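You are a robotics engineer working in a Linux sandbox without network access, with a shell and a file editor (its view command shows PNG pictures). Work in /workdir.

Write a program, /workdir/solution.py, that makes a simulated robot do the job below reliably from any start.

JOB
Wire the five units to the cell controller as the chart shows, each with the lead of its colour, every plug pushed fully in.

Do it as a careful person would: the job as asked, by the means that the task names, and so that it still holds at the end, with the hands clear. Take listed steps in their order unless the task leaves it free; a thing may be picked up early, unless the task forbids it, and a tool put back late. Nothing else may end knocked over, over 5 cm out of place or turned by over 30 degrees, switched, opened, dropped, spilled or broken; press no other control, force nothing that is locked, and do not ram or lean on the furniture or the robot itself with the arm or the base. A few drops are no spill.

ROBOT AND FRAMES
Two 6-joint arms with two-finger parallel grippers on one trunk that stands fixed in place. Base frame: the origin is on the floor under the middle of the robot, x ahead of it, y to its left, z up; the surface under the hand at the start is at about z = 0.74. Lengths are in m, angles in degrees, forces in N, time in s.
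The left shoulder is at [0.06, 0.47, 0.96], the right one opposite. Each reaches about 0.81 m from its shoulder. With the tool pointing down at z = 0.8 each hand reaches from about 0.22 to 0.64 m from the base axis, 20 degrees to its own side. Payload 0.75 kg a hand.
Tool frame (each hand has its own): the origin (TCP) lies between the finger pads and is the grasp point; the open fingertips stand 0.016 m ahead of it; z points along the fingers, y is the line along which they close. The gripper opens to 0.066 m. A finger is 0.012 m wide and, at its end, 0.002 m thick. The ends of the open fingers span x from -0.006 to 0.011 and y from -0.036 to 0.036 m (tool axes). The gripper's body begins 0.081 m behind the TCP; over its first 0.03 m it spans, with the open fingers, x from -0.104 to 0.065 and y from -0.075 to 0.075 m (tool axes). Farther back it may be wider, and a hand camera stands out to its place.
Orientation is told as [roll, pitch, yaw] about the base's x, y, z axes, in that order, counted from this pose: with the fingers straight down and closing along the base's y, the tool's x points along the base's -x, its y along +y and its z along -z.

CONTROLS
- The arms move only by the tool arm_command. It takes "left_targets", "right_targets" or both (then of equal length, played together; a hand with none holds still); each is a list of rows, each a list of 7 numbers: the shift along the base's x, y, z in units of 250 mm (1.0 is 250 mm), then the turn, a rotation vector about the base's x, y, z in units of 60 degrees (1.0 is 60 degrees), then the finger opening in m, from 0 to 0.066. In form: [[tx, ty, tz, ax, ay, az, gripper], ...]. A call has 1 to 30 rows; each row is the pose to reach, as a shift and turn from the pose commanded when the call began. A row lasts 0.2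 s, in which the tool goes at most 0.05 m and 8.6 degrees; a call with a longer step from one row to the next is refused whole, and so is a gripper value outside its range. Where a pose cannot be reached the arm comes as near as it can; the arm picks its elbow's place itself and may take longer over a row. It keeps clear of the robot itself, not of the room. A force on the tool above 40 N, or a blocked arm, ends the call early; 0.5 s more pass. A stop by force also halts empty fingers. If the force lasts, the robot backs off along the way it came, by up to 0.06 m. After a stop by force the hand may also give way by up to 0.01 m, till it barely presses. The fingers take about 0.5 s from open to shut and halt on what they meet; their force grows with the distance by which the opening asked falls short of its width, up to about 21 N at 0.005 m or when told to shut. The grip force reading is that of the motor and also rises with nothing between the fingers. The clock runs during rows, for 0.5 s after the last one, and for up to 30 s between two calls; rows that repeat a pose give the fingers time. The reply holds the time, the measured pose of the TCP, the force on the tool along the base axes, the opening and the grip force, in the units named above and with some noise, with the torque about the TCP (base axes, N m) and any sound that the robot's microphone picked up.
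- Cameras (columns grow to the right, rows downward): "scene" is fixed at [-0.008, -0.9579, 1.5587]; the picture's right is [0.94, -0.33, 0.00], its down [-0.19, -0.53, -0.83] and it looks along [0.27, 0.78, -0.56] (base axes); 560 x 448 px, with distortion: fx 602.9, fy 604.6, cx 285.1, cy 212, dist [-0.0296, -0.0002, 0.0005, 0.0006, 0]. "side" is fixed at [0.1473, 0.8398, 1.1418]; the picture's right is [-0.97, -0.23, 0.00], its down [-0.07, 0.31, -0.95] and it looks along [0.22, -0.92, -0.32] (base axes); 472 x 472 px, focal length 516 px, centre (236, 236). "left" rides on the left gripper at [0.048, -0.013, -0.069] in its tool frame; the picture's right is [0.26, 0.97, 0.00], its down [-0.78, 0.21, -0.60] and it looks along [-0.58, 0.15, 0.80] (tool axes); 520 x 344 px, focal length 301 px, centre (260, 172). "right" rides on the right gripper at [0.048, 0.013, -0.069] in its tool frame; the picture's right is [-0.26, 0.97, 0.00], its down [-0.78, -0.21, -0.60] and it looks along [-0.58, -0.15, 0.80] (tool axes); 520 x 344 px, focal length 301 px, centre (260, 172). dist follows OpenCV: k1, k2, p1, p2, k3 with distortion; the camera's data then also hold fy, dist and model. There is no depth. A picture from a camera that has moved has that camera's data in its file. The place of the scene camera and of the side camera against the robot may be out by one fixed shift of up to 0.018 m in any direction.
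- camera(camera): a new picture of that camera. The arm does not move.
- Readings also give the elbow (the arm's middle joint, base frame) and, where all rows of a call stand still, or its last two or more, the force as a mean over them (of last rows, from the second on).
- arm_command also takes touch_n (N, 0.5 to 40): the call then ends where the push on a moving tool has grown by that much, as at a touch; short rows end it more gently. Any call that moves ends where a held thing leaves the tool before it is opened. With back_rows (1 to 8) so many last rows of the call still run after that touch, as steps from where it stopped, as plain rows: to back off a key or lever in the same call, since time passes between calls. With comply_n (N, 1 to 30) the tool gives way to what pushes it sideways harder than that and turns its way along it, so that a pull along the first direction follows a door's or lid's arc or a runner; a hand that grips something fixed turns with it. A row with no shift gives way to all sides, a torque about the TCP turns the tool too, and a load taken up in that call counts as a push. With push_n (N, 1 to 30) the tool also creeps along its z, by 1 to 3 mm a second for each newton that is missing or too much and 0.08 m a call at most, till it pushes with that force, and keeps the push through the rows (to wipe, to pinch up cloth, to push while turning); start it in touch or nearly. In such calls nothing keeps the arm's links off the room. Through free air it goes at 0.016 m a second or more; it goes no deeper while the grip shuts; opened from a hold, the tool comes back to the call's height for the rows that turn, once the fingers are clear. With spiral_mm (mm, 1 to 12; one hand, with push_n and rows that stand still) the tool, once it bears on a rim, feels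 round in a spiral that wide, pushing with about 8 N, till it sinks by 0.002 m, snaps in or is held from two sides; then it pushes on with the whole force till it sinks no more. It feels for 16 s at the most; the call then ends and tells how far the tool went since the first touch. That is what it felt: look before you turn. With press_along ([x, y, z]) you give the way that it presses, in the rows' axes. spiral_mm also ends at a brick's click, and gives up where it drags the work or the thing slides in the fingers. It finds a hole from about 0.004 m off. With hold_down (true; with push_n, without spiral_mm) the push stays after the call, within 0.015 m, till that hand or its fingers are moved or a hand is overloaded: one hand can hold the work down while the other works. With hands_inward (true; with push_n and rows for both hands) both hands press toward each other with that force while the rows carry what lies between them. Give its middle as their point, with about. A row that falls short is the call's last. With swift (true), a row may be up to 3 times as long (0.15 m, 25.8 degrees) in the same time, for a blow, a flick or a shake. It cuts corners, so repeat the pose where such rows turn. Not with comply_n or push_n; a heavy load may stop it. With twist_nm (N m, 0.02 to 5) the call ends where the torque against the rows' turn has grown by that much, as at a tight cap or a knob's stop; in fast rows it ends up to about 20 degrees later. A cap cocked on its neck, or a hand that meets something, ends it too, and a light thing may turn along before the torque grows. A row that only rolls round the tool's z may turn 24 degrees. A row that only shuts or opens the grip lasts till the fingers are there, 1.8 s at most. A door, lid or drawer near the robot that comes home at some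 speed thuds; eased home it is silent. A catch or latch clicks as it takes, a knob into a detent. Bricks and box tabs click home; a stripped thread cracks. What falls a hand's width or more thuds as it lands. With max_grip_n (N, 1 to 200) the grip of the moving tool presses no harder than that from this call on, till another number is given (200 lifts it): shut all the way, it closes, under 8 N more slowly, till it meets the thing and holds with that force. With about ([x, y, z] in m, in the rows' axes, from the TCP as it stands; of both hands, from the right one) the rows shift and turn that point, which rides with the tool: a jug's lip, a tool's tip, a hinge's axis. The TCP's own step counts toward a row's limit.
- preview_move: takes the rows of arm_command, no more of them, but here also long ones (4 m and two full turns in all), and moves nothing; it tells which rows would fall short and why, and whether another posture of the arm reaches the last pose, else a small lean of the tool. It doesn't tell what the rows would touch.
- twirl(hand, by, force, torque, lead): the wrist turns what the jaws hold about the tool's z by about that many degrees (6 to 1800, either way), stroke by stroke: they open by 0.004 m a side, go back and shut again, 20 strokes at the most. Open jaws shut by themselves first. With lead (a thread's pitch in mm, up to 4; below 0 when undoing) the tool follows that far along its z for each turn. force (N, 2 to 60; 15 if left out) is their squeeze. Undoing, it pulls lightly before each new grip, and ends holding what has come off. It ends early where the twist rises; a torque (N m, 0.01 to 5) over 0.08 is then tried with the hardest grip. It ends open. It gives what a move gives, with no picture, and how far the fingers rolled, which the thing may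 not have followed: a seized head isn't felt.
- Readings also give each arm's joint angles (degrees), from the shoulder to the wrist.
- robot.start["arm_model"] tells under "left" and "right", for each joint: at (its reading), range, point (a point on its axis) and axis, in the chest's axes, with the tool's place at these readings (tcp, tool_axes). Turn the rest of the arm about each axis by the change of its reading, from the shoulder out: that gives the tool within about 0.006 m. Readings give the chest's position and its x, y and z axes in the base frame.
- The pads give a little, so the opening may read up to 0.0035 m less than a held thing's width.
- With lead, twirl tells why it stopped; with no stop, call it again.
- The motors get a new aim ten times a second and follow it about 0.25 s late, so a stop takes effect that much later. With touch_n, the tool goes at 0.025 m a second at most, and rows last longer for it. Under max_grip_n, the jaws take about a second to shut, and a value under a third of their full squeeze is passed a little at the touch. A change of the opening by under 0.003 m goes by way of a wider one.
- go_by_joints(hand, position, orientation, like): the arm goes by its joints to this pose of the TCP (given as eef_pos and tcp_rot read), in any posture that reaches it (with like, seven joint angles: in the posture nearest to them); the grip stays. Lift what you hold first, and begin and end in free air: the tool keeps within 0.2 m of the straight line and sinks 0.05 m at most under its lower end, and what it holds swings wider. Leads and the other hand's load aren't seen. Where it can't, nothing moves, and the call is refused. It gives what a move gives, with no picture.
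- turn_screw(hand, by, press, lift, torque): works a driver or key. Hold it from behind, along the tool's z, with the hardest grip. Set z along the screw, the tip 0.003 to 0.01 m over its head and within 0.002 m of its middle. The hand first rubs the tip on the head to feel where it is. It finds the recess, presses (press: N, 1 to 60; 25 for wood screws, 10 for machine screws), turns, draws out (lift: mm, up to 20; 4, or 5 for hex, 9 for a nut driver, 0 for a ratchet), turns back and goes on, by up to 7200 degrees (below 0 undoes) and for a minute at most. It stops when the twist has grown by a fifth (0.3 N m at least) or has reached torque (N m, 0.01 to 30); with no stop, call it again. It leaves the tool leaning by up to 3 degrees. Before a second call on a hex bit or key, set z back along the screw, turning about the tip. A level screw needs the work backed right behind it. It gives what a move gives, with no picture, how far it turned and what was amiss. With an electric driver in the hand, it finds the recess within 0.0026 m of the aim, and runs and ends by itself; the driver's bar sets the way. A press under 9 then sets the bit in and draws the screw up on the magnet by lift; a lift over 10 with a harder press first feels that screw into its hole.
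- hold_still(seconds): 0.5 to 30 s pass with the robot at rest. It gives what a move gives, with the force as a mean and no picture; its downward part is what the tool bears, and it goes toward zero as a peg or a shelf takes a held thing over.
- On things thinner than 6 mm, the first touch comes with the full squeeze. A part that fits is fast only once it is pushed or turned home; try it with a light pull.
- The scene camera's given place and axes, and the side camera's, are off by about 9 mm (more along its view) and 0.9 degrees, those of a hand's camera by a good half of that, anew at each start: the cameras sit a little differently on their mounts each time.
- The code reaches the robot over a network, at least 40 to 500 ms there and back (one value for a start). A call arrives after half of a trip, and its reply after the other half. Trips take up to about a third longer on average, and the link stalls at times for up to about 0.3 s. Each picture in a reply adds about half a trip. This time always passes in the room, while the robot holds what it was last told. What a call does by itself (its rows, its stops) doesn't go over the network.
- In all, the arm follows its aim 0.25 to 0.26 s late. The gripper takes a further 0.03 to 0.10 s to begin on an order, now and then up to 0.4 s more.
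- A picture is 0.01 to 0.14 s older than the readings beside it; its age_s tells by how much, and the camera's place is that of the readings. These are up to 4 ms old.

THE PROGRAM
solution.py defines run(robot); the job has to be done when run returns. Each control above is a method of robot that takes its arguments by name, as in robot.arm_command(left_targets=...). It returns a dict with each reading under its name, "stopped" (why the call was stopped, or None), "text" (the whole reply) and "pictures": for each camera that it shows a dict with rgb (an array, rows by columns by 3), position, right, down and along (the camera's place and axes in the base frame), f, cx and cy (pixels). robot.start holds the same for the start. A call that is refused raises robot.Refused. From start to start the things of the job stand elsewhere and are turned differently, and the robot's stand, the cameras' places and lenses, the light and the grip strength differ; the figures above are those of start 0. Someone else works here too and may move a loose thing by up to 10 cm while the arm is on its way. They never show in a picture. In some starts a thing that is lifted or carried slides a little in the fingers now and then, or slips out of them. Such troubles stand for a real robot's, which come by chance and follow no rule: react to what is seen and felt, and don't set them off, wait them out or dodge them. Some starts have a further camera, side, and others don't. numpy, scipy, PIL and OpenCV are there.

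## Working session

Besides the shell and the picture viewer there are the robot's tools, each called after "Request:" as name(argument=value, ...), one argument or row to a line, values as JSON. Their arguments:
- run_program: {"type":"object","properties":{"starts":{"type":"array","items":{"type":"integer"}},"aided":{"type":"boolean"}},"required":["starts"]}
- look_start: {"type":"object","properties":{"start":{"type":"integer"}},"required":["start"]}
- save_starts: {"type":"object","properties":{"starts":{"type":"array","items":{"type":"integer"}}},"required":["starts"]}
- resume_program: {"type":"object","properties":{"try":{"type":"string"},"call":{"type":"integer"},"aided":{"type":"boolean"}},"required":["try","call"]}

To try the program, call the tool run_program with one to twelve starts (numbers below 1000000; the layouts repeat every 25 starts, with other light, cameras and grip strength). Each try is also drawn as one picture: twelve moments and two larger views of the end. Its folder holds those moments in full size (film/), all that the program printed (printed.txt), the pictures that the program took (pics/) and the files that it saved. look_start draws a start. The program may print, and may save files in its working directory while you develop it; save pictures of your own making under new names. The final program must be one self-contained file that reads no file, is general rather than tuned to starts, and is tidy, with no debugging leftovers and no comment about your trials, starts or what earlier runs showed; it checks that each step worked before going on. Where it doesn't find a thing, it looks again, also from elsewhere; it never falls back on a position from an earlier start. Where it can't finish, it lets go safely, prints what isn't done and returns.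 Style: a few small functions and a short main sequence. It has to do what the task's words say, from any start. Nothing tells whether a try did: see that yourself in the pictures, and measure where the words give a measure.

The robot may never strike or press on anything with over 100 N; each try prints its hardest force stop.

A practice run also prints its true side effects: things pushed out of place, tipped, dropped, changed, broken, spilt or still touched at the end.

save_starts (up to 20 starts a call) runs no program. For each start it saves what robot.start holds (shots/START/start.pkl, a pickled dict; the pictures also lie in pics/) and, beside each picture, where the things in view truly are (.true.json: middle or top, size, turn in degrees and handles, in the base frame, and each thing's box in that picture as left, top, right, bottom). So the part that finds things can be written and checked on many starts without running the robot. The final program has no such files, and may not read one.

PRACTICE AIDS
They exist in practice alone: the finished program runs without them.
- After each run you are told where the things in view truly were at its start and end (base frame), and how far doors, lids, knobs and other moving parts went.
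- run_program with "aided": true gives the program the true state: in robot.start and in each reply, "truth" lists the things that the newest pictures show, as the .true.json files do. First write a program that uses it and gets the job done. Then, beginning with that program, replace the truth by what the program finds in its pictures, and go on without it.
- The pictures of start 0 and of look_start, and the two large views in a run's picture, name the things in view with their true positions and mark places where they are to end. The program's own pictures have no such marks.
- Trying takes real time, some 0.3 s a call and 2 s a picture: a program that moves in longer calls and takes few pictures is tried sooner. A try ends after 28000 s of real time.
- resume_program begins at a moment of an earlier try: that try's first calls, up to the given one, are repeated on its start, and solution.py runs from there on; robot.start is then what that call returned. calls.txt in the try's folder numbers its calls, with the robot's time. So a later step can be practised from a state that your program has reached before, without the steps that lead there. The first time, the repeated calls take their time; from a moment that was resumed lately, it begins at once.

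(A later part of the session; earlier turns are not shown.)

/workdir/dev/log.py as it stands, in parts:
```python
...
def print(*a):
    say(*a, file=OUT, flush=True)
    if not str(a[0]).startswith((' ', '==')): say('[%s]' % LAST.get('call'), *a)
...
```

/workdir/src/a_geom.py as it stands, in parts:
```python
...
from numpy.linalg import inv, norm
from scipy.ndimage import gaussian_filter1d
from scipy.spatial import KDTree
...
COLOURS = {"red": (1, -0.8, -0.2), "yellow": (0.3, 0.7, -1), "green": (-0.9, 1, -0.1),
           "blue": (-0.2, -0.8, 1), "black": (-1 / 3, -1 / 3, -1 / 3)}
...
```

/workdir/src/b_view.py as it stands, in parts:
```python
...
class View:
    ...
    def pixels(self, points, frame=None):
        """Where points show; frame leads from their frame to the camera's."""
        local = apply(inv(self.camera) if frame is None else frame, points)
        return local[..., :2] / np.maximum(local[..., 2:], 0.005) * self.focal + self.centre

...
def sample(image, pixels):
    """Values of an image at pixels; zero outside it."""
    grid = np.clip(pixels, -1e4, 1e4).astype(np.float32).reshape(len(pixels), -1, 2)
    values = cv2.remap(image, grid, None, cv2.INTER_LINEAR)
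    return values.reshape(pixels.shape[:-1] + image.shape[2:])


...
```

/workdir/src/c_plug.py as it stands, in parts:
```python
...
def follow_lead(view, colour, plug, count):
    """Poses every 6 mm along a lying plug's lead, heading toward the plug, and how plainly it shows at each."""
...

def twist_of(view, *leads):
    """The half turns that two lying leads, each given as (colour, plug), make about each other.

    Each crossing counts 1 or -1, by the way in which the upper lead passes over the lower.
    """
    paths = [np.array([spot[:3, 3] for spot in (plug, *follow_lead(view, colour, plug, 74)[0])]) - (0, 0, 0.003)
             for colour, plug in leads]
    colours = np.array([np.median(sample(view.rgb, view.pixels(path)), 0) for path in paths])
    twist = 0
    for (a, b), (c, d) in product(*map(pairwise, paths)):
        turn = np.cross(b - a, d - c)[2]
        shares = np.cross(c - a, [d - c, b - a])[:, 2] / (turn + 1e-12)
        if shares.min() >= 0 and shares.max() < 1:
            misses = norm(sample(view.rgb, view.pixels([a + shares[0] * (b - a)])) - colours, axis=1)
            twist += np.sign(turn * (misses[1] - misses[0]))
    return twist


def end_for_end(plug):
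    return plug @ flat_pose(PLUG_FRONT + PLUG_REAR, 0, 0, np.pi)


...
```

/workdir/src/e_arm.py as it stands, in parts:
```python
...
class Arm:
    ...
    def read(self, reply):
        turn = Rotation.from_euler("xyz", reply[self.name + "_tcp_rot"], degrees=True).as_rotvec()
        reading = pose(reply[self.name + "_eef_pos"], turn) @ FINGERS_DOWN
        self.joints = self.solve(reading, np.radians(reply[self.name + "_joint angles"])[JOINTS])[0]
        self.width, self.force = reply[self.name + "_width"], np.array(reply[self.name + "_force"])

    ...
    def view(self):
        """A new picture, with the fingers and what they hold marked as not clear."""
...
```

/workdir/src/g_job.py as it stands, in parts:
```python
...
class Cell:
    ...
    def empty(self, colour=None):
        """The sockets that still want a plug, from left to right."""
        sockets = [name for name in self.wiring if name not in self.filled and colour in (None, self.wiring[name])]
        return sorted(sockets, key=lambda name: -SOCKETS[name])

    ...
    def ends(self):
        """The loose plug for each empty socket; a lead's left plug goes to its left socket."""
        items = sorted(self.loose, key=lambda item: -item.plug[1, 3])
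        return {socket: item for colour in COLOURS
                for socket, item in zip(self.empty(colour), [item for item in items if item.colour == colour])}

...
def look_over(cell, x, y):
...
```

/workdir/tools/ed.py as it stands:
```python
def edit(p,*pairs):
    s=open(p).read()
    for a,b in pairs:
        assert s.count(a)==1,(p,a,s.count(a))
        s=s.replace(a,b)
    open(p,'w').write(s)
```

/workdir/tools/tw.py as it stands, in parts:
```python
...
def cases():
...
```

```bash
cd /workdir && cat src/g_job.py
```

```text
# ---------------------------------------------------------------- looking

# Places of the left hand's camera in the base frame; the right hand's are opposite.
HIGH_EYE, FRONT_EYE, CHART_EYE = (0.28, 0.25, 1.13), (0.28, 0.17, 1.0), (0.26, 0.12, 1.12)
SWEEP = [(-0.09, y) for y in (0.2, -0.2, 0.05, -0.33, 0.33, -0.05)]
SWEEP += [(x, y) for x in (-0.22, -0.03) for y in (0.08, -0.08, 0.3, -0.3)]
SOCKET_VIEWS = (0.27, 0.075, -0.075, -0.275)
# The opening of fingers that hold a plug: at least, and at most by its faces or by its edges.
LEAST_WIDTH, FLAT_WIDTH, EDGE_WIDTH = 0.012, 0.0158, 0.0208


class Loose:
    """A plug that was seen lying on the table; only a close look gives it the full score of 1."""

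    def __init__(self, colour, plug, score, fresh=True):
        self.colour, self.plug, self.score, self.fresh = colour, plug, score, fresh


class Cell:
    """The two arms, what the chart asks for, and where the plugs and leads are."""

    def __init__(self, robot):
        self.sounds = []
        self.arms = [Arm(robot, name, self.sounds) for name in ("left", "right")]
        self.wiring, self.order, self.ways = {}, None, {}
        self.loose, self.leads, self.drawn_out = [], [], set()
        # Moves that come first: a socket, the socket over whose plug its own is carried, and to which side.
        self.untwists = []
        # How well a sighting has to score, and the places where a close look found no plug.
        self.least_score, self.mistaken = 0.45, []
        # For each plugged socket: its plug's pose, how that was brought in, and how deep it is.
        self.filled, self.used, self.depths = {}, {}, {}
        # A socket is listed each time its plug was put aside, a step with it failed, or it was pushed again.
        self.moved, self.failed, self.pushed = [], [], []

    def empty(self, colour=None):
        """The sockets that still want a plug, from left to right."""
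        sockets = [name for name in self.wiring if name not in self.filled and colour in (None, self.wiring[name])]
        return sorted(sockets, key=lambda name: -SOCKETS[name])

    def not_home(self):
        """How many plugs sit loosely in their sockets: each snaps as it goes home and pops as it comes out."""
        return len(self.filled) - self.sounds.count("snap") + self.sounds.count("pop")

    def doubtful(self):
        """The sockets whose plugs should get another push, the likeliest to stand out first."""
        depths = {name: self.depths[name] + 0.002 * self.pushed.count(name) for name in self.filled}
        enough = PIN_LENGTH + 0.001 if self.not_home() > 0 else HOME_DEPTH
        return sorted((name for name in depths if depths[name] < enough), key=depths.get)

    def ends(self):
        """The loose plug for each empty socket; a lead's left plug goes to its left socket."""
        items = sorted(self.loose, key=lambda item: -item.plug[1, 3])
        return {socket: item for colour in COLOURS
                for socket, item in zip(self.empty(colour), [item for item in items if item.colour == colour])}

    def nearer_arm(self, y):
        return self.arms[0 if y + self.arms[0].state[1] > 0 else 1]

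    def look(self, arm):
        """A picture from an arm's camera, which also updates that arm's calibration."""
        view = arm.view()
        for plug in self.filled.values():
            hide_plug(view, plug)
        arm.locate(view, [name for name in SOCKETS if name not in self.filled])
        return view

    def ways_into(self, socket):
        """Each arm and grasp that can plug this socket, as (cost, arm, pitch, roll)."""
        if socket not in self.ways:
            ways = [(*best_roll(arm, socket, pitch), arm, pitch) for arm in self.arms for pitch in PITCHES]
            self.ways[socket] = [(cost, arm, pitch, roll) for cost, roll, arm, pitch in ways if cost < np.inf]
        return self.ways[socket]

    def best_way(self, plug, socket):
        """The easiest way to bring a lying plug straight into a socket."""
        ways = [(cost + pick_cost(arm, plug, pitch, self.filled), arm, pitch, roll)
                for cost, arm, pitch, roll in self.ways_into(socket)]
        return min(ways, key=lambda way: way[0])


def travel(arm, goal, last=(0, 0, 0)):
    """Go to a pose by way of the free room in front of the equipment, ending with the given step."""
    ends = [arm.tool(), shifted(goal, -np.array(last))]
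    start, end = (shifted(end, (min(-0.075 - end[0, 3], 0), 0, max(0.085 - end[2, 3], 0))) for end in ends)
    if not arm.move(start, *arm.way_round(start, end), end, ends[1], goal, pace=0.04):
        raise Trouble("the arm was stopped on its way")


def look_from(arm, eye, target, above):
    arm.opening = WIDE
    travel(arm, aimed(arm, eye, np.array(target), above))


def raise_arm(arm):
    """Bring an arm high up on its own side, unless it is there."""
    if norm(arm.in_base(arm.tool() @ arm.mount) * (1, arm.side, 1) - HIGH_EYE) > 0.04:
        look_from(arm, HIGH_EYE, (-0.09, 0.2 * arm.side, 0), 14 * DEG)


def make_room(cell, arm):
    raise_arm(cell.arms[arm is cell.arms[0]])


def sockets_agree(view, count, reach):
    """Whether so many sockets, of both the units and the controller, show just where they are expected."""
    seen = {name for name in SOCKETS if find_socket(view, name, reach) is not None}
    return bool(len(seen) >= count and seen & set(UNITS) and seen & set(PORTS))


def first_fit(arm, y):
    """Calibrate an arm afresh from a view of the sockets near y; True if it worked."""
    arm.state, arm.cover = FIRST_GUESS.copy(), np.diag(FIRST_DOUBT ** 2)
    look_from(arm, FRONT_EYE, (0, y, SOCKET_HEIGHT), 17 * DEG)
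    view = arm.view()
    x, y, yaw = guess_bench(view)
    for dx, dy in block([0, 0.025, -0.025], [0, 0.025, -0.025, 0.05, -0.05], [0])[:, :2]:
        arm.state = FIRST_GUESS + np.r_[x + dx, y + dy, 0, yaw, np.zeros(12)]
        arm.cover, arm.looked_from = np.diag(FIRST_DOUBT ** 2), arm.tool()
        arm.locate(view, SOCKETS)
        if sockets_agree(view, 5, 0.001):
            return True
    return False


def find_equipment(arm):
    """Calibrate an arm from near by, and go on in short steps up to its high place."""
    for y in (0.1, 0.02, 0.16, -0.05, 0.06, 0.22):
        if first_fit(arm, y * arm.side):
            agreed = 0
            for share in (1 / 4, 1 / 3, 1 / 2, 1):
                high = aimed(arm, HIGH_EYE, np.array([-0.03, 0.2 * arm.side, 0]), 14 * DEG)
                arm.move(shifted(arm.tool(), share * gap(high, arm.tool())))
                view = arm.view()
                arm.locate(view, SOCKETS)
                agreed += sockets_agree(view, 3, 0.002)
            if agreed >= 2:
                return
    raise Trouble("the equipment was not found")


def read_chart(cell):
    """Look at the chart, with either hand and turning to its middle, till all its lines are plain."""
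    target = (0.2, -cell.arms[0].state[1], 0.13)
    for arm in cell.arms[::-1] * 3:
        make_room(cell, arm)
        look_from(arm, CHART_EYE, target, 17 * DEG)
        view = arm.view()
        sheet = find_chart(view)
        wiring = chart_wiring(view, sheet)
        if wiring:
            return wiring
        target = apply(sheet, (0, 0, 0.145))
    raise Trouble("the chart could not be read")


def note_plugs(cell, view):
    """Keep the loose plugs and the leads that a picture shows."""
    def trust(item):
        shows = sample(view.clear, view.pixels(apply(item.plug, PLUG_PARTS[0]))).min() > 0.99
        return item.score + (0.15 if item.fresh else -0.4 * shows)

    for colour in COLOURS:
        cell.leads.append((colour, lead_points(view, colour)))
        known = [item for item in cell.loose if item.colour == colour]
        cell.loose = [item for item in cell.loose if item.colour != colour]
        for plug, score in lying_plugs(view, colour, cell.least_score) if cell.empty(colour) else []:
            score -= 0.12 * sum(norm(gap(other, plug)[:3]) < 0.015 for other in cell.mistaken)
            same = [item for item in known if norm(gap(item.plug, plug)[:3]) < 0.02]
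            if score > cell.least_score and not any(item.fresh and item.score > score for item in same):
                known = [item for item in known if item not in same] + [Loose(colour, plug, score)]
        cell.loose += sorted(known, key=trust, reverse=True)[:len(cell.empty(colour))]


def look_over(cell, x, y):
    arm = cell.nearer_arm(y)
    make_room(cell, arm)
    look_from(arm, HIGH_EYE, (x, y, 0), 14 * DEG)
    view = cell.look(arm)
    note_plugs(cell, view)
    return view


def find_links(cell):
    """Leads that lie linked would pull each other out: plan to carry their neighbouring plugs over each other."""
    for x, y in SWEEP:
        if len(cell.loose) < len(cell.empty()):
            look_over(cell, x, y)
    plugs = {name: item.plug for name, item in cell.ends().items()}
    for left, right in pairwise(sorted(plugs, key=lambda name: -plugs[name][1, 3])):
        one, other = cell.wiring[left], cell.wiring[right]
        ys = plugs[left][1, 3], plugs[right][1, 3]
        if (left, right) == (cell.empty(one)[1], cell.empty(other)[0]) and ys[0] - ys[1] < 0.16:
            twist = twist_of(look_over(cell, -0.28, np.mean(ys)), (one, plugs[left]), (other, plugs[right]))
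            if twist >= 2:
                cell.untwists += [(right, left, 1), (left, right, 1)]
            if twist <= -2:
                cell.untwists[:0] = [(left, right, -1), (right, left, -1)]


def plan_move(cell, plugs):
    """As next_move, but linked leads are freed first."""
    while cell.untwists:
        socket, other, side = cell.untwists[0]
        if socket in plugs and other in plugs and not cell.moved:
            return socket, plugs[other][1, 3] + side * 0.035
        cell.untwists, cell.moved = cell.untwists[1:] if cell.moved else [], []
    cell.order = cell.order or lead_order(cell.wiring, plugs)
    return next_move(cell.wiring, cell.order, plugs, cell.moved)


def next_job(cell):
    """Look over the table till the plug that is to be moved next has just been seen."""
    sweep, cell.leads = list(SWEEP), []
    for item in cell.loose:
        item.fresh = item.score == 1
    for _ in range(2 * len(SWEEP)):
        if len(cell.loose) < len(cell.empty()) and sweep:
            look_over(cell, *sweep.pop(0))
            continue
        ends = cell.ends()
        if not ends:
            break
        least = min(cell.failed.count(name) // 6 for name in ends)
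        plugs = {name: item.plug for name, item in ends.items() if cell.failed.count(name) // 6 == least}
        socket, stop = plan_move(cell, plugs)
        if ends[socket].fresh:
            return ends[socket], socket, stop
        cell.loose.remove(ends[socket])
        look_over(cell, *plugs[socket][:2, 3])
    cell.least_score = max(cell.least_score - 0.05, 0.3)
    raise Trouble("no loose plug was found")


def see_lying(cell, view, colour, guess, reach):
    """Measure a lying plug anew, from close by."""
    plug, fit = track_lying(view, colour, guess, reach)
    if fit < 0.52:
        cell.mistaken.append(guess)
        raise Trouble(f"the {colour} plug is not where it was")
    return plug


def see_held(cell, arm, colour):
    """Measure how the plug sits in the fingers, leaving out a roll between them; gives the picture."""
    def track(roll):
        guess = arm.tool() @ arm.held @ pose(turn=(roll, 0, 0))
        plug, fit = track_plug(view, colour, guess, HELD_DOUBT, (0.005, 0, 0.005, 0, 15 * DEG, 0))
        return plug @ pose(turn=(-roll, 0, 0)), fit

    if not LEAST_WIDTH < arm.width < EDGE_WIDTH:
        raise Trouble(f"the {colour} plug is not held")
    view = cell.look(arm)
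    view.clear[:] = 1
    rolls = [0] if arm.width < FLAT_WIDTH else np.radians([12, -12, 23, -23, 34, -34, 45])
    plug, fit = max(map(track, rolls), key=lambda item: item[1])
    if fit < 0.45:
        raise Trouble(f"the {colour} plug sits badly in the fingers")
    arm.held = inv(arm.tool()) @ plug
    return view


def see_seated(cell, view, socket):
    """Note how deep a socket's plug is in, or that the socket is empty."""
    if find_socket(view, socket, 0.004) is not None:
        del cell.filled[socket]
        return
    guess = seat(socket, cell.used[socket][2])
    plug, fit = track_plug(view, cell.wiring[socket], guess, SEATED_DOUBT, (0.008, 0, 0, 30 * DEG, 0, 0))
    cell.depths[socket] = np.clip(tip_in(socket, plug)[0], 0.002, PIN_LENGTH) if fit > 0.5 else 0.008


def check_sockets(cell):
    """Look at every plugged socket, to find those whose plug has come out or stands out."""
    for y in SOCKET_VIEWS:
        sockets = [name for name in cell.filled if y == min(SOCKET_VIEWS, key=lambda at: abs(at - SOCKETS[name]))]
        if sockets:
            arm = cell.nearer_arm(y)
            make_room(cell, arm)
            look_from(arm, FRONT_EYE, (0, y, SOCKET_HEIGHT), 17 * DEG)
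            view = arm.show_plugs(cell.look(arm))
            for name in sockets:
                see_seated(cell, view, name)


# ---------------------------------------------------------------- handling

# For one attempt after the other: where the shut fingers come down over a plug, where they
# then grip it, and their opening on the way there. A snug one passes inside a lead beside the plug.
GRASPS = [((0, 0, 0.017), (0, 0, 0), OPEN), ((0, 0.004, 0.016), (0, 0, 0.003), SNUG),
          ((0, 0, 0.024), (0, 0, 0.0035), OPEN), ((0, -0.004, 0.015), (-0.006, 0, 0.003), SNUG),
          ((0, 0, 0.014), (0.002, 0, 0.0035), OPEN)]
AIM_SHIFTS = [(0, 0), (0, 0.0012), (0, -0.0012), (0.0012, 0), (-0.0012, 0), (0, 0.0024)]
PUSHES = [(0.008, 6), (0.010, 9), (0.0115, 12), (0.0125, 15), (0.0135, 17)]
HOME_DEPTH, LOOSE_DEPTH, TAUT_SPAN, GENTLE_GRIP, MOST_STEPS = 0.0087, 0.0075, 0.40, 5, 60


def move_plug(arm, *plugs, **how):
    """Carry the held plug through these poses."""
    return arm.move(*[plug @ inv(arm.held) for plug in plugs], **how)


def close_on(arm, plug, hand, widest=FLAT_WIDTH):
    """Come down on a plug and shut the fingers: gently, and hard only if they hold nothing else. True if so."""
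    for height in (0.006, 0.0, 0.0):
        if height or norm(gap(hand, arm.tool())[:3]) > 0.0018:
            arm.move(shifted(hand, (0, 0, height)), pace=0.006)
    held = inv(arm.tool()) @ plug
    arm.held = pose(held[:3, 3] * (1, 0, 1), (0, np.arctan2(-held[2, 0], held[0, 0]), 0))
    arm.grip(0.0, GENTLE_GRIP)
    if arm.width < widest + 0.001:
        arm.grip(0.0)
    return LEAST_WIDTH < arm.width < widest


def let_go(arm, opening=NARROW):
    arm.move(arm.tool(), push=0)
    arm.grip(opening)
    arm.held = None
    arm.move(arm.tool() @ CLEAR_OF_PLUG, pace=0.012)


def approach(cell, arm, item, pitch):
    """Bring the open hand over a lying plug, and measure the plug from there."""
    make_room(cell, arm)
    cell.loose.remove(item)
    arm.opening = OPEN
    travel(arm, item.plug @ grasp(pitch) @ pose((0.012, 0, -0.055)), (0, 0, -0.015))
    view = cell.look(arm)
    plug = upright(see_lying(cell, view, item.colour, item.plug, 0.012))
    if dip_of(plug) > dip_of(item.plug) + 14 * DEG:
        cell.loose.append(Loose(item.colour, plug, 1))
        raise Trouble(f"the {item.colour} plug hangs nose down")
    if not right_way_round(view, item.colour, plug):
        cell.loose.append(Loose(item.colour, levelled(end_for_end(plug)), 1))
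        raise Trouble(f"the {item.colour} plug lies the other way round")
    return plug


def caught_lead(cell, arm, colour, strict):
    """Whether another lead has come up with the held plug: on top of it, or staying beside it as the hand moves."""
    def leads_seen(*zones):
        view = arm.show_plugs(see_held(cell, arm, colour))
        return [leads_at(view, colour, arm.tool() @ arm.held, zone) for zone in zones]

    top, beside = leads_seen(ON_TOP, BESIDE)
    for step in ((0, 0.025, 0.02), (0, -0.05, 0.005)):
        if top.mean() > 0.1 or beside.mean() < 0.05 or not strict:
            return top.mean() > 0.1
        arm.move(shifted(arm.tool(), step))
        beside = np.minimum(beside, *leads_seen(BESIDE))
    return beside.mean() > 0.05


def pick(cell, arm, item, pitch, attempt):
    """Take a lying plug up, and no other lead with it.

    The fingers come down shut and open just over the plug, which parts the leads
    above it, and the plug is drawn back from under those on its pin before it is lifted.
    """
    over, shift, opening = GRASPS[attempt % len(GRASPS)]
    plug = approach(cell, arm, item, pitch)
    arm.grip(0.001)
    arm.move(plug @ pose(over) @ pose((0, 0, plug[2, 3] - PLUG_HALF)) @ grasp(pitch), pace=0.01)
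    arm.grip(OPEN)
    seen = see_lying(cell, cell.look(arm), item.colour, plug, 0.006)
    plug, on_edge = upright(seen), abs(seen[2, 1]) > 0.15
    hand = plug @ pose(shift) @ grasp(pitch)
    if opening == SNUG and not on_edge:
        arm.move(shifted(hand, (0, 0, 0.012)), pace=0.006)
        arm.grip(opening)
    if not close_on(arm, plug, hand, EDGE_WIDTH if on_edge else FLAT_WIDTH):
        let_go(arm, OPEN)
        raise Trouble(f"the {item.colour} plug could not be gripped")
    move_plug(arm, plug @ pose((-0.016, 0, 0.002)), plug @ pose((-0.016, 0, 0.035)), pace=0.012)
    if caught_lead(cell, arm, item.colour, attempt < 5):
        lay_down(cell, arm, item.colour, levelled(plug) @ pose((0, 0.012 * (-1) ** attempt, 0)))
        raise Trouble(f"another lead was caught with the {item.colour} plug")


def draw_out(cell, arm, colour, y):
    """Before a loose lead is first carried over others toward y, lift it till nearly taut.

    That draws it from under any lead that lies on it, which it would otherwise wrap and drag along.
    """
    start = (arm.tool() @ arm.held)[1, 3]
    mates = [item.plug for item in cell.loose if item.colour == colour]
    others = [item.plug[1, 3] for item in cell.loose if item.colour != colour] + [SOCKETS[name] for name in cell.filled]
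    due = cell.order and min((cell.wiring[name] for name in cell.empty()), key=cell.order.index) == colour
    if due and mates and colour not in cell.drawn_out and any(min(start, y) < at < max(start, y) for at in others):
        cell.drawn_out.add(colour)
        for at in start + arm.side * np.arange(0, 0.3, 0.03):
            height = np.sqrt(max(TAUT_SPAN ** 2 - norm(mates[0][:2, 3] - (STOP_X, at)) ** 2, 0.01))
            top = flat_pose(STOP_X, at, height, 0) @ inv(arm.held)
            if arm.strain(top) < TOO_HARD:
                travel(arm, top)
                return


def pull_back(cell, item):
    """Draw a plug that can't be gripped back over the table by its lead, which also turns its pin ahead."""
    view = look_over(cell, *item.plug[:2, 3])
    others = np.vstack([lead_points(view, colour) for colour in COLOURS if colour != item.colour])
    ways = [(np.inf, None, None)]
    spots, scores = follow_lead(view, item.colour, item.plug, 26)
    for index, spot in enumerate(spots[5:], 5):
        crowd = (max(0.02 - norm(others[:, :2] - spot[:2, 3], axis=1).min(initial=1), 0) / 0.005) ** 2
        doubt = 15 * (scores[index] < 0.5) + index / 5
        ways += [(pick_cost(arm, spot, 0, cell.filled) + crowd + doubt, arm, spot) for arm in cell.arms]
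    cost, arm, spot = min(ways, key=lambda way: way[0])
    if cost > 3 * TOO_HARD:
        raise Trouble(f"the {item.colour} lead is out of reach")
    back = np.clip(arm.in_base(spot)[0] - BODY_FRONT - 0.06, 0, 0.14)
    goal = flat_pose(spot[0, 3] - back, spot[1, 3] - 0.05 * spot[1, 0], PLUG_HALF, 0)
    make_room(cell, arm)
    arm.opening = PINCH
    travel(arm, shifted(spot @ grasp(0), (0, 0, 0.012)), (0, 0, -0.03))
    arm.move(shifted(spot @ grasp(0), (0, 0, -0.0018)), pace=0.004)
    arm.move(arm.tool(), push=0)
    arm.grip(0.0, 2 * GENTLE_GRIP)
    start, end = (shifted(at @ grasp(0), (0, 0, 0.012)) for at in (spot, goal))
    arm.move(start, *arm.way_round(start, end), end, goal @ grasp(0), pace=0.012)
    let_go(arm, PINCH)


def lay_down(cell, arm, colour, spot):
    """Lower the held plug onto the table and let go."""
    for height in (0.008, 0.0005):
        move_plug(arm, shifted(spot, (0, 0, height)), pace=0.008)
    let_go(arm)
    cell.loose.append(Loose(colour, spot, 0.5, fresh=False))


def set_down(cell, arm, colour, spot):
    """Carry the held plug to a spot on the table and lay it down."""
    travel(arm, shifted(spot, (0, 0, 0.03)) @ inv(arm.held), (0, 0, -0.015))
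    see_held(cell, arm, colour)
    lay_down(cell, arm, colour, spot)


def spots_near(y):
    grid = block(np.arange(-0.21, -0.08, 0.02), y + np.arange(-0.14, 0.145, 0.014), np.radians([-25, 0, 25]))
    return [flat_pose(x, to, PLUG_HALF, yaw) for x, to, yaw in grid]


def spots_beside(view, item, side):
    """Places along a lying plug and its lead, on one side of them."""
    line = [item.plug @ pose((x, 0, 0)) for x in (0.04, 0.02, 0)] + follow_lead(view, item.colour, item.plug, 10)[0]
    return [levelled(at) @ pose((0, side * offset, 0)) for at in line for offset in (0.022, 0.028, 0.035, 0.045)]


def free_spot(cell, arm, item, pitch, socket, y, spots=None):
    """A free place near y that this arm reaches and from which the plug can be brought into the socket."""
    plugs = [other.plug for other in cell.loose if other is not item]
    taken = np.vstack([points for colour, points in cell.leads if colour != item.colour]
                      + [apply(plug, PLUG_AND_TAIL) for plug in plugs])
    fences = [plug[1, 3] for plug in plugs] + [SOCKETS[name] for name in cell.empty(item.colour) if name != socket]
    leads = KDTree(taken[:, :2])
    taker = min(cell.ways_into(socket), key=lambda way: way[0])[1]

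    @lru_cache
    def outlook(to):
        lying = {name: end.plug for name, end in cell.ends().items()} | {socket: item.plug}
        return tangle(cell.wiring, cell.order, lying, cell.moved, [(socket, to)]) if cell.order else 0

    def rough_cost(spot):
        x, to = spot[:2, 3]
        room = (abs(apply(inv(spot), taken)[:, :2]) - (0.028, 0.018)).max(1).min(initial=1)
        crosses = leads.query(np.linspace(item.plug[:2, 3], (x, to), 30))[0].min() < 0.004
        return ((max(0.012 - room, 0) / 0.008) ** 2 + 3 * crosses + arm.stretch(spot) + min(taker.stretch(spot), 3)
                + sum(lane_cost(spot, name) for name in cell.wiring if name != socket) + 6 * outlook(to)
                + 3 * sum(min(y, to) < fence < max(y, to) for fence in fences)
                + ((to - y) / 0.05) ** 2 + ((x - item.plug[0, 3]) / 0.15) ** 2 + (yaw_of(spot) / (40 * DEG)) ** 2)

    spots = [spot for spot in spots or spots_near(y) if arm.in_base(spot)[0] > BODY_FRONT + 0.09 and spot[0, 3] < -0.06]
    return min(sorted(spots, key=rough_cost)[:16], key=lambda spot: rough_cost(spot)
               + pick_cost(arm, spot, pitch, cell.filled) + min(cell.best_way(spot, socket)[0], 2 * TOO_HARD))


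def put_aside(cell, item, socket, y):
    """Move a plug to a free place near y."""
    goal = flat_pose(STOP_X, y, PLUG_HALF, 0)
    ways = [(pick_cost(arm, item.plug, pitch, cell.filled) + arm.stretch(goal), arm, pitch)
            for arm in cell.arms for pitch in (*PITCHES, *STEEP_PITCHES)]
    cost, arm, pitch = min(ways, key=lambda way: way[0])
    if cost == np.inf:
        pull_back(cell, item)
        raise Trouble(f"the {item.colour} plug was out of reach")
    make_room(cell, arm)
    look_from(arm, HIGH_EYE, goal[:3, 3], 14 * DEG)
    view = cell.look(arm)
    cell.leads += [(colour, lead_points(view, colour)) for colour in COLOURS]
    spots = cell.untwists and spots_beside(view, cell.ends()[cell.untwists[0][1]], cell.untwists[0][2])
    spot = free_spot(cell, arm, item, pitch, socket, y, spots)
    pick(cell, arm, item, pitch, cell.failed.count(socket))
    draw_out(cell, arm, item.colour, y)
    set_down(cell, arm, item.colour, spot)
    cell.moved.append(socket)


def enter(cell, arm, socket, roll, aim):
    """Line the held plug up by sight and feel for the hole; True if the pin went in."""
    def step(depth, above=0.0, push=None):
        plug = shifted(seat(socket, roll, depth), (0, aim[0], aim[1] + above))
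        move_plug(arm, plug, pace=0.006 if push is None else 0.002, push=push)
        return tip_in(socket, arm.tool() @ arm.held)

    colour = cell.wiring[socket]
    step(-0.018, 0.003)
    see_held(cell, arm, colour)
    step(-0.011, 0.0015)
    step(-0.006, 0.0005)
    see_held(cell, arm, colour)
    if norm(step(-0.002)[1:] - aim) < 0.0012:
        step(0.005, push=3)
        see_held(cell, arm, colour)
        if tip_in(socket, arm.tool() @ arm.held)[0] > 0.0026:
            return True
    step(-0.012)
    step(-0.028, 0.005)
    return False


def push_home(cell, arm, socket, roll):
    """Push harder step by step till the plug has snapped in and the push is firm, and let go."""
    before = cell.not_home()
    for index, (goal, push) in enumerate(PUSHES):
        snapped = cell.not_home() < max(before, 1) and index > 0
        if snapped and norm(arm.force) > 27:
            break
        if not move_plug(arm, seat(socket, roll, goal), pace=0.002, push=push) or snapped:
            break
    let_go(arm)
    cell.depths[socket] = PIN_LENGTH if cell.not_home() < max(before, 1) else 0.004


def plug_in(cell, arm, socket, pitch, roll):
    """Bring the held plug before its socket, into it and home; False if it is still in the hand."""
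    travel(arm, shifted(seat(socket, roll, -0.04), (0, 0, 0.008)) @ inv(arm.held), (0.015, 0, -0.008))
    see_held(cell, arm, cell.wiring[socket])
    if clearance(seat(socket, roll) @ inv(arm.held), EQUIPMENT) < 0:
        return False
    if not any(enter(cell, arm, socket, roll, aim) for aim in AIM_SHIFTS):
        return False
    cell.filled[socket], cell.used[socket], cell.depths[socket] = seat(socket, roll), (arm, pitch, roll), 0.0
    push_home(cell, arm, socket, roll)
    return True


def push_again(cell, socket):
    """Grip a plug that may stand out of its socket, and push it home."""
    cell.pushed.append(socket)
    arm, pitch, roll = cell.used[socket]
    make_room(cell, arm)
    arm.opening = NARROW
    travel(arm, seat(socket, roll) @ grasp(pitch) @ CLEAR_OF_PLUG, (0.008, 0, -0.012))
    see_seated(cell, arm.show_plugs(cell.look(arm)), socket)
    if socket in cell.filled:
        plug = seat(socket, roll, cell.depths[socket])
        if not close_on(arm, plug, plug @ grasp(pitch), EDGE_WIDTH):
            let_go(arm)
            raise Trouble(f"the plug in {socket} could not be gripped")
        push_home(cell, arm, socket, roll)


def wire_one(cell):
    """Take one loose plug into its socket, or a step toward that."""
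    item, socket, stop = next_job(cell)
    cost, arm, pitch, roll = cell.best_way(item.plug, socket)
    try:
        if cell.failed.count(socket) % 6 == 3:
            pull_back(cell, item)
            raise Trouble(f"the {item.colour} plug had to be moved by its lead")
        if stop is not None or cost > TOO_HARD:
            put_aside(cell, item, socket, (item.plug[1, 3] + SOCKETS[socket]) / 2 if stop is None else stop)
            return
        pick(cell, arm, item, pitch, cell.failed.count(socket))
        draw_out(cell, arm, item.colour, SOCKETS[socket])
        if not plug_in(cell, arm, socket, pitch, roll):
            set_down(cell, arm, item.colour, free_spot(cell, arm, item, pitch, socket, SOCKETS[socket]))
            raise Trouble(f"the {item.colour} plug did not go into {socket}")
    except Trouble:
        cell.failed.append(socket)
        raise


def recover(cell):
    """Lay down what a hand still holds, and open it."""
    for arm in cell.arms:
        if arm.held is not None and arm.width > 0.008:
            plug = shifted(arm.tool() @ arm.held, (-0.02, 0, 0))
            spot = flat_pose(min(plug[0, 3], -0.1), plug[1, 3], PLUG_HALF, yaw_of(plug))
            move_plug(arm, plug, shifted(spot, (0, 0, 0.035)), shifted(spot, (0, 0, 0.002)), pace=0.008)
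        if arm.held is not None:
            let_go(arm, OPEN)


def wire_all(cell):
    """Plug one socket after the other; look at them all after any pop, and when nothing is left to do."""
    pops_checked, all_checked = 0, False
    for _ in range(MOST_STEPS):
        try:
            if cell.sounds.count("pop") > pops_checked or not (cell.doubtful() or cell.empty() or all_checked):
                pops_checked = cell.sounds.count("pop")
                check_sockets(cell)
                all_checked = True
            elif cell.doubtful():
                all_checked = False
                push_again(cell, cell.doubtful()[0])
            elif cell.empty():
                all_checked = False
                wire_one(cell)
            else:
                break
        except FAULTS as trouble:
            print("Trying again:", trouble)
            recover(cell)
    unwired = cell.empty() + [name for name in cell.filled if cell.depths[name] < LOOSE_DEPTH]
    if unwired:
        raise Trouble(f"no plug is fully in at {', '.join(unwired)}")


def run(robot):
    cell = Cell(robot)
    try:
        for arm in cell.arms:
            make_room(cell, arm)
            find_equipment(arm)
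        cell.wiring = read_chart(cell)
        with suppress(*FAULTS):
            find_links(cell)
        wire_all(cell)
    except FAULTS as trouble:
        print("Not done:", trouble)
    for arm in cell.arms:
        with suppress(*FAULTS):
            raise_arm(arm)
```

```bash
cd /workdir && cat tools/tw.py && echo ------- && cat tools/tw2.py && echo ------- && cat tools/tw3.py && echo ------- && cat dev/log.py && echo ---- && cat dev/short.py && cat tools/ed.py tools/build.sh
```

```text
exec(open('tools/sl.py').read().split("if __name__")[0])
import re
def cases():
    for f in sorted(glob.glob('runs/0[12]*/log.txt')):
        L=[l for l in open(f) if l.lower().lstrip().startswith('twist')]
        if not L: continue
        try: log=loadlog(f[:-8])
        except Exception: continue
        for l in L:
            m=re.match(r"\s*\w+ (\S+) (\d+) \['(\w+)', '(\w+)'\]",l)
            if not m: continue
            n=int(m[2]); leads=[]
            for c,k in ((m[3],0),(m[4],-1)):
                ps=[]
                for e in log['views'][:n]:
                    for p in e['plugs']:
                        if p[0]==c and p[3]=='survey':
                            same=[q for q in ps if norm(q[1][:3,3]-p[1][:3,3])<.02]
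                            if not any(q[2]>p[2] for q in same): ps=[q for q in ps if not any(q is s for s in same)]+[p]
                ps=sorted(sorted(ps,key=lambda p:-p[2])[:2],key=lambda p:p[1][1,3]); leads.append((c,ps[k][1]))
            yield f[5:-8].replace('start',''),float(m[1]),view_of(log,n)[0],leads
if __name__=='__main__':
    D=[]
    for name,t,v,leads in cases():
        paths=[np.array([spot[:3, 3] for spot in (plug, *follow_lead(v, colour, plug, 74)[0])]) - (0, 0, 0.003) for colour, plug in leads]
        D.append(dict(name=name,t=t,n=v.n,leads=leads,paths=paths))
    pickle.dump(D,open('/tmp/tw.pkl','wb')); print(len(D))
    from collections import defaultdict
    T=defaultdict(list)
    for d in D: T[int(d['name'][4:])%25,d['leads'][0][0][:3],d['leads'][1][0][:3]].append('%d(%d,%d)'%(d['t'],*map(len,d['paths'])))
    for k in sorted(T): print(k,*T[k])
-------
exec(open("tools/sl.py").read().split("if __name__")[0])
D=pickle.load(open('/tmp/tw.pkl','rb'))
logs={}
def getv(d):
    r='runs/'+d['name'].replace('_','_start')
    if r not in logs: logs.clear(); logs[r]=loadlog(r)
    return view_of(logs[r],d['n'])[0]
def fine(path): 
    t=np.arange(0,len(path)-1,.2); return np.c_[[np.interp(t,np.arange(len(path)),path[:,k]) for k in range(3)]].T
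def cont(v,colour,path):
    p=fine(path); d=np.gradient(gaussian_filter1d(p,4,axis=0),axis=0); nrm=np.cross(d,(0,0,1)); nrm/=norm(nrm,axis=1)[:,None]+1e-9
    s=sample(v.rgb@np.float32(COLOURS[colour]),v.pixels(p[:,None]+nrm[:,None]*np.arange(-4,4.1,.5)[:,None]*MM)).max(1)
    from scipy.ndimage import median_filter
    return p,s/median_filter(s,81,mode='nearest')
out=[];ims=[];lab=[]
for d in D:
    paths=d['paths']
    if min(map(len,paths))<5: continue
    X=[]
    for (i,(a,b)),(j,(c,e)) in product(*[enumerate(pairwise(p)) for p in paths]):
        turn=np.cross(b-a,e-c)[2]; sh=np.cross(c-a,[e-c,b-a])[:,2]/(turn+1e-12)
        if sh.min()>=0 and sh.max()<1: X.append((a+sh[0]*(b-a),turn,i,j))
    if not X: continue
    v=getv(d); cols=np.array([np.median(sample(v.rgb,v.pixels(p)),0) for p in paths])
    C=[cont(v,c,p) for (c,_),p in zip(d['leads'],paths)]
    s=''
    for x,turn,i,j in X:
        mi=norm(sample(v.rgb,v.pixels([x]))-cols,axis=1); k=[]
        for a,(p,c) in enumerate(C):
            near=KDTree(C[1-a][0]).query(p)[0]<.005; i0=norm(p-x,axis=1).argmin(); lo=hi=i0
            while lo>0 and near[lo]: lo-=1
            while hi<len(p)-1 and near[hi]: hi+=1
            k.append(c[lo:hi+1].min() if d['leads'][a][0]!='black' else .65)
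        flag='*' if np.sign(k[0]-k[1])!=np.sign(mi[1]-mi[0]) else '?' if abs(k[0]-k[1])<.15 else ' '
        s+=' [%d,%d %+d old %+.2f new %.2f %.2f L%d%s]'%(i,j,np.sign(turn),mi[1]-mi[0],*k,hi-lo,flag)
        if flag!=' ' or len(X)!=2:
            u=v.pixels(x).round().astype(int); im=np.clip(v.rgb[...,::-1]*150,0,255).astype('u1'); im=np.pad(im,((30,30),(30,30),(0,0)))[u[1]:u[1]+61,u[0]:u[0]+61]
            ims.append(cv2.resize(im,None,fx=3,fy=3,interpolation=cv2.INTER_CUBIC)); lab.append('%s %d,%d%s'%(d['name'],i,j,flag))
    out.append((int(d['name'][4:])%25,d['leads'][0][0][:3],d['name'],d['t'],s))
for o in sorted(out): print(*o)
mont(ims,'view/a.png',9,1,lab)
-------
exec(open("tools/sl.py").read().split("if __name__")[0])
D=pickle.load(open('/tmp/tw.pkl','rb')); ims=[];lab=[]
for a in sys.argv[1:]:
    name,c=a.split(':'); d=next(d for d in D if d['name']==name and d['leads'][0][0][:3]==c)
    v=view_of(loadlog('runs/'+name.replace('_','_start')),d['n'])[0]; k=1.7
    im=cv2.resize(np.clip(v.rgb[...,::-1]*150,0,255).astype('u1'),None,fx=k,fy=k,interpolation=cv2.INTER_CUBIC)
    for (colour,plug),col in zip(d['leads'],((255,255,0),(255,0,255))):
        p=np.array([s[:3,3] for s in follow_lead(v,colour,plug,74)[0]])-(0,0,.003); dots(im,v.pixels(p),k,col,1)
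    ims.append(np.ascontiguousarray(im[:460,180:710][::-1,::-1])); lab.append(a)
mont(ims,'view/a.png',3,1,lab)
-------


# ---- development logging (not part of the final program)
import pickle, time, traceback
np.set_printoptions(precision=1, suppress=True, linewidth=200)
U = np.r_[[1000] * 3, [1 / DEG] * 3]
say = print
OUT = open('log.txt', 'w')
def print(*a):
    say(*a, file=OUT, flush=True)
    if not str(a[0]).startswith((' ', '==')): say('[%s]' % LAST.get('call'), *a)
LOG = {'views': [], 'moves': [], 'events': []}
LAST = {'t': [], 'time': 0}
def six(T): return gap(T, np.eye(4)) * U
def wrap(owner, name, after=None, before=None):
    f = owner[name] if isinstance(owner, dict) else getattr(owner, name)
    def g(*a, **k):
        b = before(*a, **k) if before else None
        r = f(*a, **k)
        if after: after(r, b, *a, **k)
        return r
    owner.__setitem__(name, g) if isinstance(owner, dict) else setattr(owner, name, g)
G = globals()
def _view(v, b, arm):
    v.n = len(LOG['views'])
    LOG['views'].append(dict(n=v.n, arm=arm.name, call=LAST.get('call'), white=arm.white, camera=v.camera, mount=arm.mount, width=arm.width, held=arm.held,
                             focal=v.focal, centre=v.centre, seen=v.seen, plugs=[], state=arm.state, joints=arm.joints, truth=LAST['t']))
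wrap(Arm, 'view', _view)
def _locate(r, b, arm, v, *a):
    LOG['views'][v.n].update(camera=v.camera, seen=v.seen, state=arm.state)
    print(' look', v.n, arm.name[0], 'call', LAST.get('call'), 'seen', len(v.seen), 'corr', gap(arm.tool(), arm.tool(b)) * U, 'w %.1f' % (arm.width * 1000))
wrap(Arm, 'locate', _locate, lambda arm, *a: arm.state.copy())
def _track(r, b, view, colour, guess, doubt, *a):
    kind = 'lying' if doubt is LYING_DOUBT else 'held' if doubt is HELD_DOUBT else 'seated'
    LOG['views'][view.n]['plugs'].append((colour, r[0], r[1], kind, guess))
    t = sorted((t for t in LAST['t'] if t['name'] == colour + ' plug'), key=lambda t: norm(np.array(t['centre'][:2]) - LAST['bench'][:2] - r[0][:2, 3]))
    print('   ' + kind, colour, six(r[0]), 'tip', apply(r[0], (PIN_TIP, 0, 0)) * 1000, '%.2f' % r[1], 'd', six(inv(guess) @ r[0]), *([t[0]['centre'], t[0]['yaw'], t[0]['tilt']] if t else []))
def _tl(r, b, view, colour, guess, reach):
    LAST['quiet'] = False; _track(r, b, view, colour, guess, LYING_DOUBT)
wrap(G, 'track_plug', lambda *a: None if LAST.get('quiet') else _track(*a))
wrap(G, 'track_lying', _tl, lambda *a: LAST.update(quiet=True))
wrap(G, 'twist_of', lambda r, b, v, *a: print('TWIST' if abs(r) > 1 else ' twist', r, v.n, [x[0] for x in a]))
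wrap(G, 'lead_order', lambda r, b, *a: print('== order', r))
wrap(G, 'next_job', lambda r, b, cell: print('== job', r[1], r[2], 'loose', *['%s(%d %d %d)' % (i.colour[:3], *six(i.plug)[[0, 1, 5]]) for i in cell.loose]))
wrap(G, 'check_sockets', lambda r, b, cell: print('CHECKED', cell.not_home(), cell.empty(), {k: round(float(v) * 1000, 1) for k, v in cell.depths.items()}))
def _lying(r, b, view, colour, least):
    LAST['quiet'] = False
    LOG['views'][view.n]['plugs'] += [(colour, p, s, 'survey', None) for p, s in r]
    if r: print('   survey', colour, *['(%d %d %d) %.2f' % (*six(p)[[0, 1, 5]], s) for p, s in r])
wrap(G, 'lying_plugs', _lying, lambda *a: LAST.update(quiet=True))
def _move(r, b, arm, *goals, **k):
    print('     move', arm.name[0], '' if r else 'STOPPED', k.get('push', ''), gap(arm.tool(), goals[-1]) * U, 'q', (arm.joints[2:] / DEG).round(), 'F', arm.force)
    LOG['moves'].append(dict(arm=arm.name, q0=b[0], slack0=b[1], q=arm.joints, cmd=arm.solve(arm.command, arm.joints)[0], goal=arm.joints_for(goals[-1], arm.joints)[0], k=k, ok=r, F=arm.force, T=LAST['T'], n=len(goals)))
wrap(Arm, 'move', _move, lambda arm, *a, **k: (arm.joints, arm.slack))
def _read(r, b, arm, reply):
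    LAST['T'] = reply[arm.name + '_ft_torque']; LAST['bench'] = arm.state[:2]; LAST['time'] = reply['t']
    if reply.get('stopped'): print('STOP', reply['stopped'])
    for k in reply:
        if 'sound' in k or 'heard' in k: print(' SOUND', k, reply[k]) if reply[k] == 'snap' else print('SOUND', reply[k])
wrap(Arm, 'read', _read)
def _grip(r, b, arm, o, f=''): print('     grip', o, f, 'w %.1f' % (arm.width * 1000))
wrap(Arm, 'grip', _grip)
def _say(name):
    def b(*a, **k):
        print('==', name, 't=%.0f' % LAST['time'], 'call', LAST.get('call'), *[x.name if isinstance(x, Arm) else (x.colour, six(x.plug)[[0, 1, 5]].round().tolist()) if isinstance(x, Loose) else six(x) if isinstance(x, np.ndarray) and x.shape == (4, 4) else round(x / DEG) if isinstance(x, float) else x for x in a if not isinstance(x, (Cell, np.ndarray)) or np.shape(x) == (4, 4)])
    if name in G: wrap(G, name, None, b)
for _n in ('pick', 'plug_in', 'set_down', 'next_job', 'enter', 'push_home', 'recover', 'push_again', 'check_sockets', 'put_aside', 'read_chart', 'pull_back', 'draw_out', 'first_fit', 'find_links'): _say(_n)
_tb = recover
def recover(cell):
    print('   ' + traceback.format_exc()[-600:].replace('\n', '\n   ')); _tb(cell)
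_run = run
def run(robot):
    LAST['call'] = 0
    class Spy:
        start = robot.start; Refused = robot.Refused
        def __getattr__(self, name):
            def f(**k):
                r = getattr(robot, name)(**k); LAST['call'] += 1
                if name == 'camera':
                    LAST['t'] = r.get('truth') or []
                    if r.get('heard'): print('SOUND in camera', r['heard'])
                return r
            return f
    t0 = time.time()
    try: _run(Spy())
    finally:
        pickle.dump(LOG, open('log.pkl', 'wb')); OUT.close(); say('sim s', round(LAST['time']), 'calls', LAST['call'], 'real s', round(time.time() - t0), 'cpu', round(time.process_time()))
----
_wire_all = wire_all
class Enough(Exception): pass
def lead_order(*a): raise Enough
def wire_all(cell):
    try: _wire_all(cell)
    except Enough: pass
    if LAST.get('linked'):
        for y in (0.25, 0.08, -0.08, -0.25):
            look_over(cell, -0.22, y)
        print('LOOSE', *['%s(%d %d %d)' % (i.colour[:3], *six(i.plug)[[0, 1, 5]]) for i in cell.loose])
wrap(G, 'find_links', lambda r, b, cell: LAST.update(linked=bool(cell.untwists)))
def edit(p,*pairs):
    s=open(p).read()
    for a,b in pairs:
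        assert s.count(a)==1,(p,a,s.count(a))
        s=s.replace(a,b)
    open(p,'w').write(s)
#!/bin/bash
# usage: build.sh [extra files]
cd /workdir; cat src/[a-y]_*.py "$@" > solution.py; python -m py_compile solution.py && wc -l solution.py
```

```bash
cd /workdir && ls old runs | head -150; ls /tmp/tw.pkl; cat src/d_chart.py | head -5; df -h . | tail -1
```

```text
old:
src1
v14
v15
v16
v18
v19
v21
v22

runs:
003_start0
004_start0
005_start0
005_start1
005_start2
006_start0
007_start0
008_start0
009_start0
010_start0
011_start1
011_start11
011_start16
011_start17
011_start2
011_start20
011_start23
011_start5
012_start16
012_start17
012_start20
012_start5
013_start0
013_start16
013_start20
013_start5
014_start0
014_start16
014_start20
014_start5
015_start0
015_start15
015_start5
015_start6
016_start101
016_start102
016_start103
016_start108
016_start110
016_start111
016_start112
016_start117
017_start102
017_start108
017_start112
017_start117
017_start118
017_start121
017_start122
017_start123
018_start127
018_start128
018_start129
018_start132
018_start133
018_start134
018_start138
018_start139
018_start141
018_start144
018_start145
018_start149
019_start123
019_start127
019_start128
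019_start129
019_start133
019_start138
019_start139
019_start149
020_start123
020_start127
020_start128
020_start129
020_start133
020_start138
020_start139
020_start149
021_start127
021_start129
021_start138
021_start149
022_start151
022_start152
022_start153
022_start154
022_start160
022_start161
022_start162
022_start163
022_start164
022_start167
022_start173
022_start174
023_start175
023_start177
023_start179
023_start180
023_start181
023_start182
023_start183
023_start184
023_start187
023_start190
023_start191
023_start193
/tmp/tw.pkl


# ---------------------------------------------------------------- chart

# The sheet leans back; on it, y runs to the left of its middle and z up from its lower edge.
/dev/vda        252G  5.0G   77G   7% /
```

```bash
cd /workdir && cp -r src old/v23 && python - <<'E'
exec(open('tools/ed.py').read())
s=open('src/c_plug.py').read()
a=s.index('def twist_of('); b=s.index('def end_for_end')
new='''def lead_path(view, colour, plugs):
    """Points along a lying lead from one of its plugs to the other, and how much of its colour shows at each."""
    there, back = ([plug, *follow_lead(view, colour, plug, 39)[0]] for plug in plugs)
    path = np.array([spot[:3, 3] for spot in there + back[::-1]]) - (0, 0, 0.003)
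    path = np.linspace(path[:-1], path[1:], 5, endpoint=False, axis=1).reshape(-1, 3)
    if colour == "black":
        return path, np.full(len(path), 0.68)
    across = np.cross(gaussian_filter1d(path, 4, axis=0, order=1), (0, 0, 1))
    across = across[:, None] / (norm(across, axis=1)[:, None, None] + 1e-9) * np.linspace(-0.004, 0.004, 17)[:, None]
    shown = sample(view.rgb @ np.float32(COLOURS[colour]), view.pixels(path[:, None] + across)).max(1)
    return path, shown / np.maximum(median_filter(shown, 81, mode="nearest"), 0.01)


def unbroken(lead, other, index):
    """How well a lead keeps its colour all through its crossing with the other one at this index."""
    path, shown = lead
    stretches = label(KDTree(other[0]).query(path)[0] < 0.005)[0]
    return shown[stretches == stretches[index]].min()


def twist_of(view, *leads):
    """The half turns that two lying leads, each given as (colour, plugs), make about each other.

    Each crossing counts 1 or -1, by the way in which the upper lead passes over the lower.
    """
    one, other = (lead_path(view, *lead) for lead in leads)
    twist = 0
    for i, j in zip(*np.nonzero(norm(one[0][:-1, None] - other[0][:-1], axis=2) < 0.005)):
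        (a, b), (c, d) = one[0][i:i + 2], other[0][j:j + 2]
        turn = np.cross(b - a, d - c)[2]
        shares = np.cross(c - a, [d - c, b - a])[:, 2] / (turn + 1e-15)
        if shares.min() >= 0 and shares.max() < 1:
            twist += np.sign(turn * (unbroken(one, other, i) - unbroken(other, one, j)))
    return twist


'''
open('src/c_plug.py','w').write(s[:a]+new+s[b:])
edit('src/a_geom.py',('from scipy.ndimage import gaussian_filter1d','from scipy.ndimage import gaussian_filter1d, label, median_filter'))
edit('src/g_job.py',('''        if (left, right) == (cell.empty(one)[1], cell.empty(other)[0]) and ys[0] - ys[1] < 0.16:
            twist = twist_of(look_over(cell, -0.28, np.mean(ys)), (one, plugs[left]), (other, plugs[right]))
''','''        ends = cell.empty(one)[::-1], cell.empty(other)
        if (left, right) == (ends[0][0], ends[1][0]) and ys[0] - ys[1] < 0.16 and {*ends[0], *ends[1]} <= set(plugs):
            leads = [(cell.wiring[names[0]], [plugs[name] for name in names]) for names in ends]
            twist = twist_of(look_over(cell, -0.28, np.mean(ys)), *leads)
'''))
E
sed -n 1,40p tools/sl.py
sed -i 's/leads.append((c,ps\[k\]\[1\]))/leads.append((c,[p[1] for p in (ps if k==0 else ps[::-1])]))/' tools/tw.py
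cat > tools/tw4.py <<'E'
exec(open('tools/tw.py').read().split("if __name__")[0])
from collections import defaultdict
T=defaultdict(list)
for name,t,v,leads in cases():
    if min(len(l[1]) for l in leads)<2: print('skip',name); continue
    r=twist_of(v,*leads); L=[len(follow_lead(v,c,p,39)[0]) for c,ps in leads for p in ps]
    T[int(name[4:])%25,leads[0][0][:3],leads[1][0][:3]].append('%s:%d>%d%s'%(name[1:],t,r,'' if min(L)==39 else L))
for k in sorted(T): print(k,*T[k])
E
tools/build.sh && time python tools/tw4.py
```

```text
# usage: sl.py run  n1 n2 a-b ... [-c] (crop) 
exec(open('tools/lib.py').read())
def loadlog(run):
    log=pickle.load(open(run+'/log.pkl','rb')); log['run']=run; return log
def view_of(log,n):
    e=log['views'][n]; fs=sorted(glob.glob(f"{log['run']}/pics/*_{e['arm']}.png"),key=lambda f:int(os.path.basename(f).split('_')[0])); f=[fs[-1-sum(x['arm']==e['arm'] for x in log['views'][n+1:])]]
    v=View(dict(rgb=cv2.imread(f[0])[...,::-1],f=e['focal'],cx=e['centre'][0]+.5,cy=e['centre'][1]+.5),e['white']); v.camera=e['camera']; v.seen=e['seen']; v.n=n
    hide_fingers(v,e['mount'],e['width']); return v,e
if __name__=='__main__':
    run=glob.glob('runs/'+sys.argv[1]+'*')[0] if not os.path.isdir('runs/'+sys.argv[1]) else 'runs/'+sys.argv[1]
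    log=loadlog(run); ns=[]; crop='-c' in sys.argv; raw='-r' in sys.argv
    for a in sys.argv[2:]:
        if a[0]!='-': p=a.split('-'); ns+=list(range(int(p[0]),min(int(p[-1])+1,len(log['views']))))
    ims=[]
    for n in ns:
        v,e=view_of(log,n); k=2 if crop else 1
        v.clear[:]=1; im=show(v,k)
        if not raw:
            m=equipment_marks(list(SOCKETS),v.camera[:3,3])[0][:,:3]; dots(im,v.pixels(m[::2]),k)
            for c,p,f,*_ in e["plugs"]: drawplug(im,v,p,k)
        ims.append(im[:480,360:680] if crop else im)
    mont(ims,'view/a.png',min(len(ims),6 if crop else 3),1,ns)
1690 solution.pyTraceback (most recent call last):
  File "/workdir/tools/tw4.py", line 1, in <module>
    exec(open('tools/tw.py').read().split("if __name__")[0])
    ~~~~^^^^^^^^^^^^^^^^^^^^^^^^^^^^^^^^^^^^^^^^^^^^^^^^^^^^
  File "<string>", line 1
    exec(open('tools/sl.py').read().split("
                                          ^
SyntaxError: unterminated string literal (detected at line 1)

real	0m0.049s
user	0m0.036s
sys	0m0.012s
```

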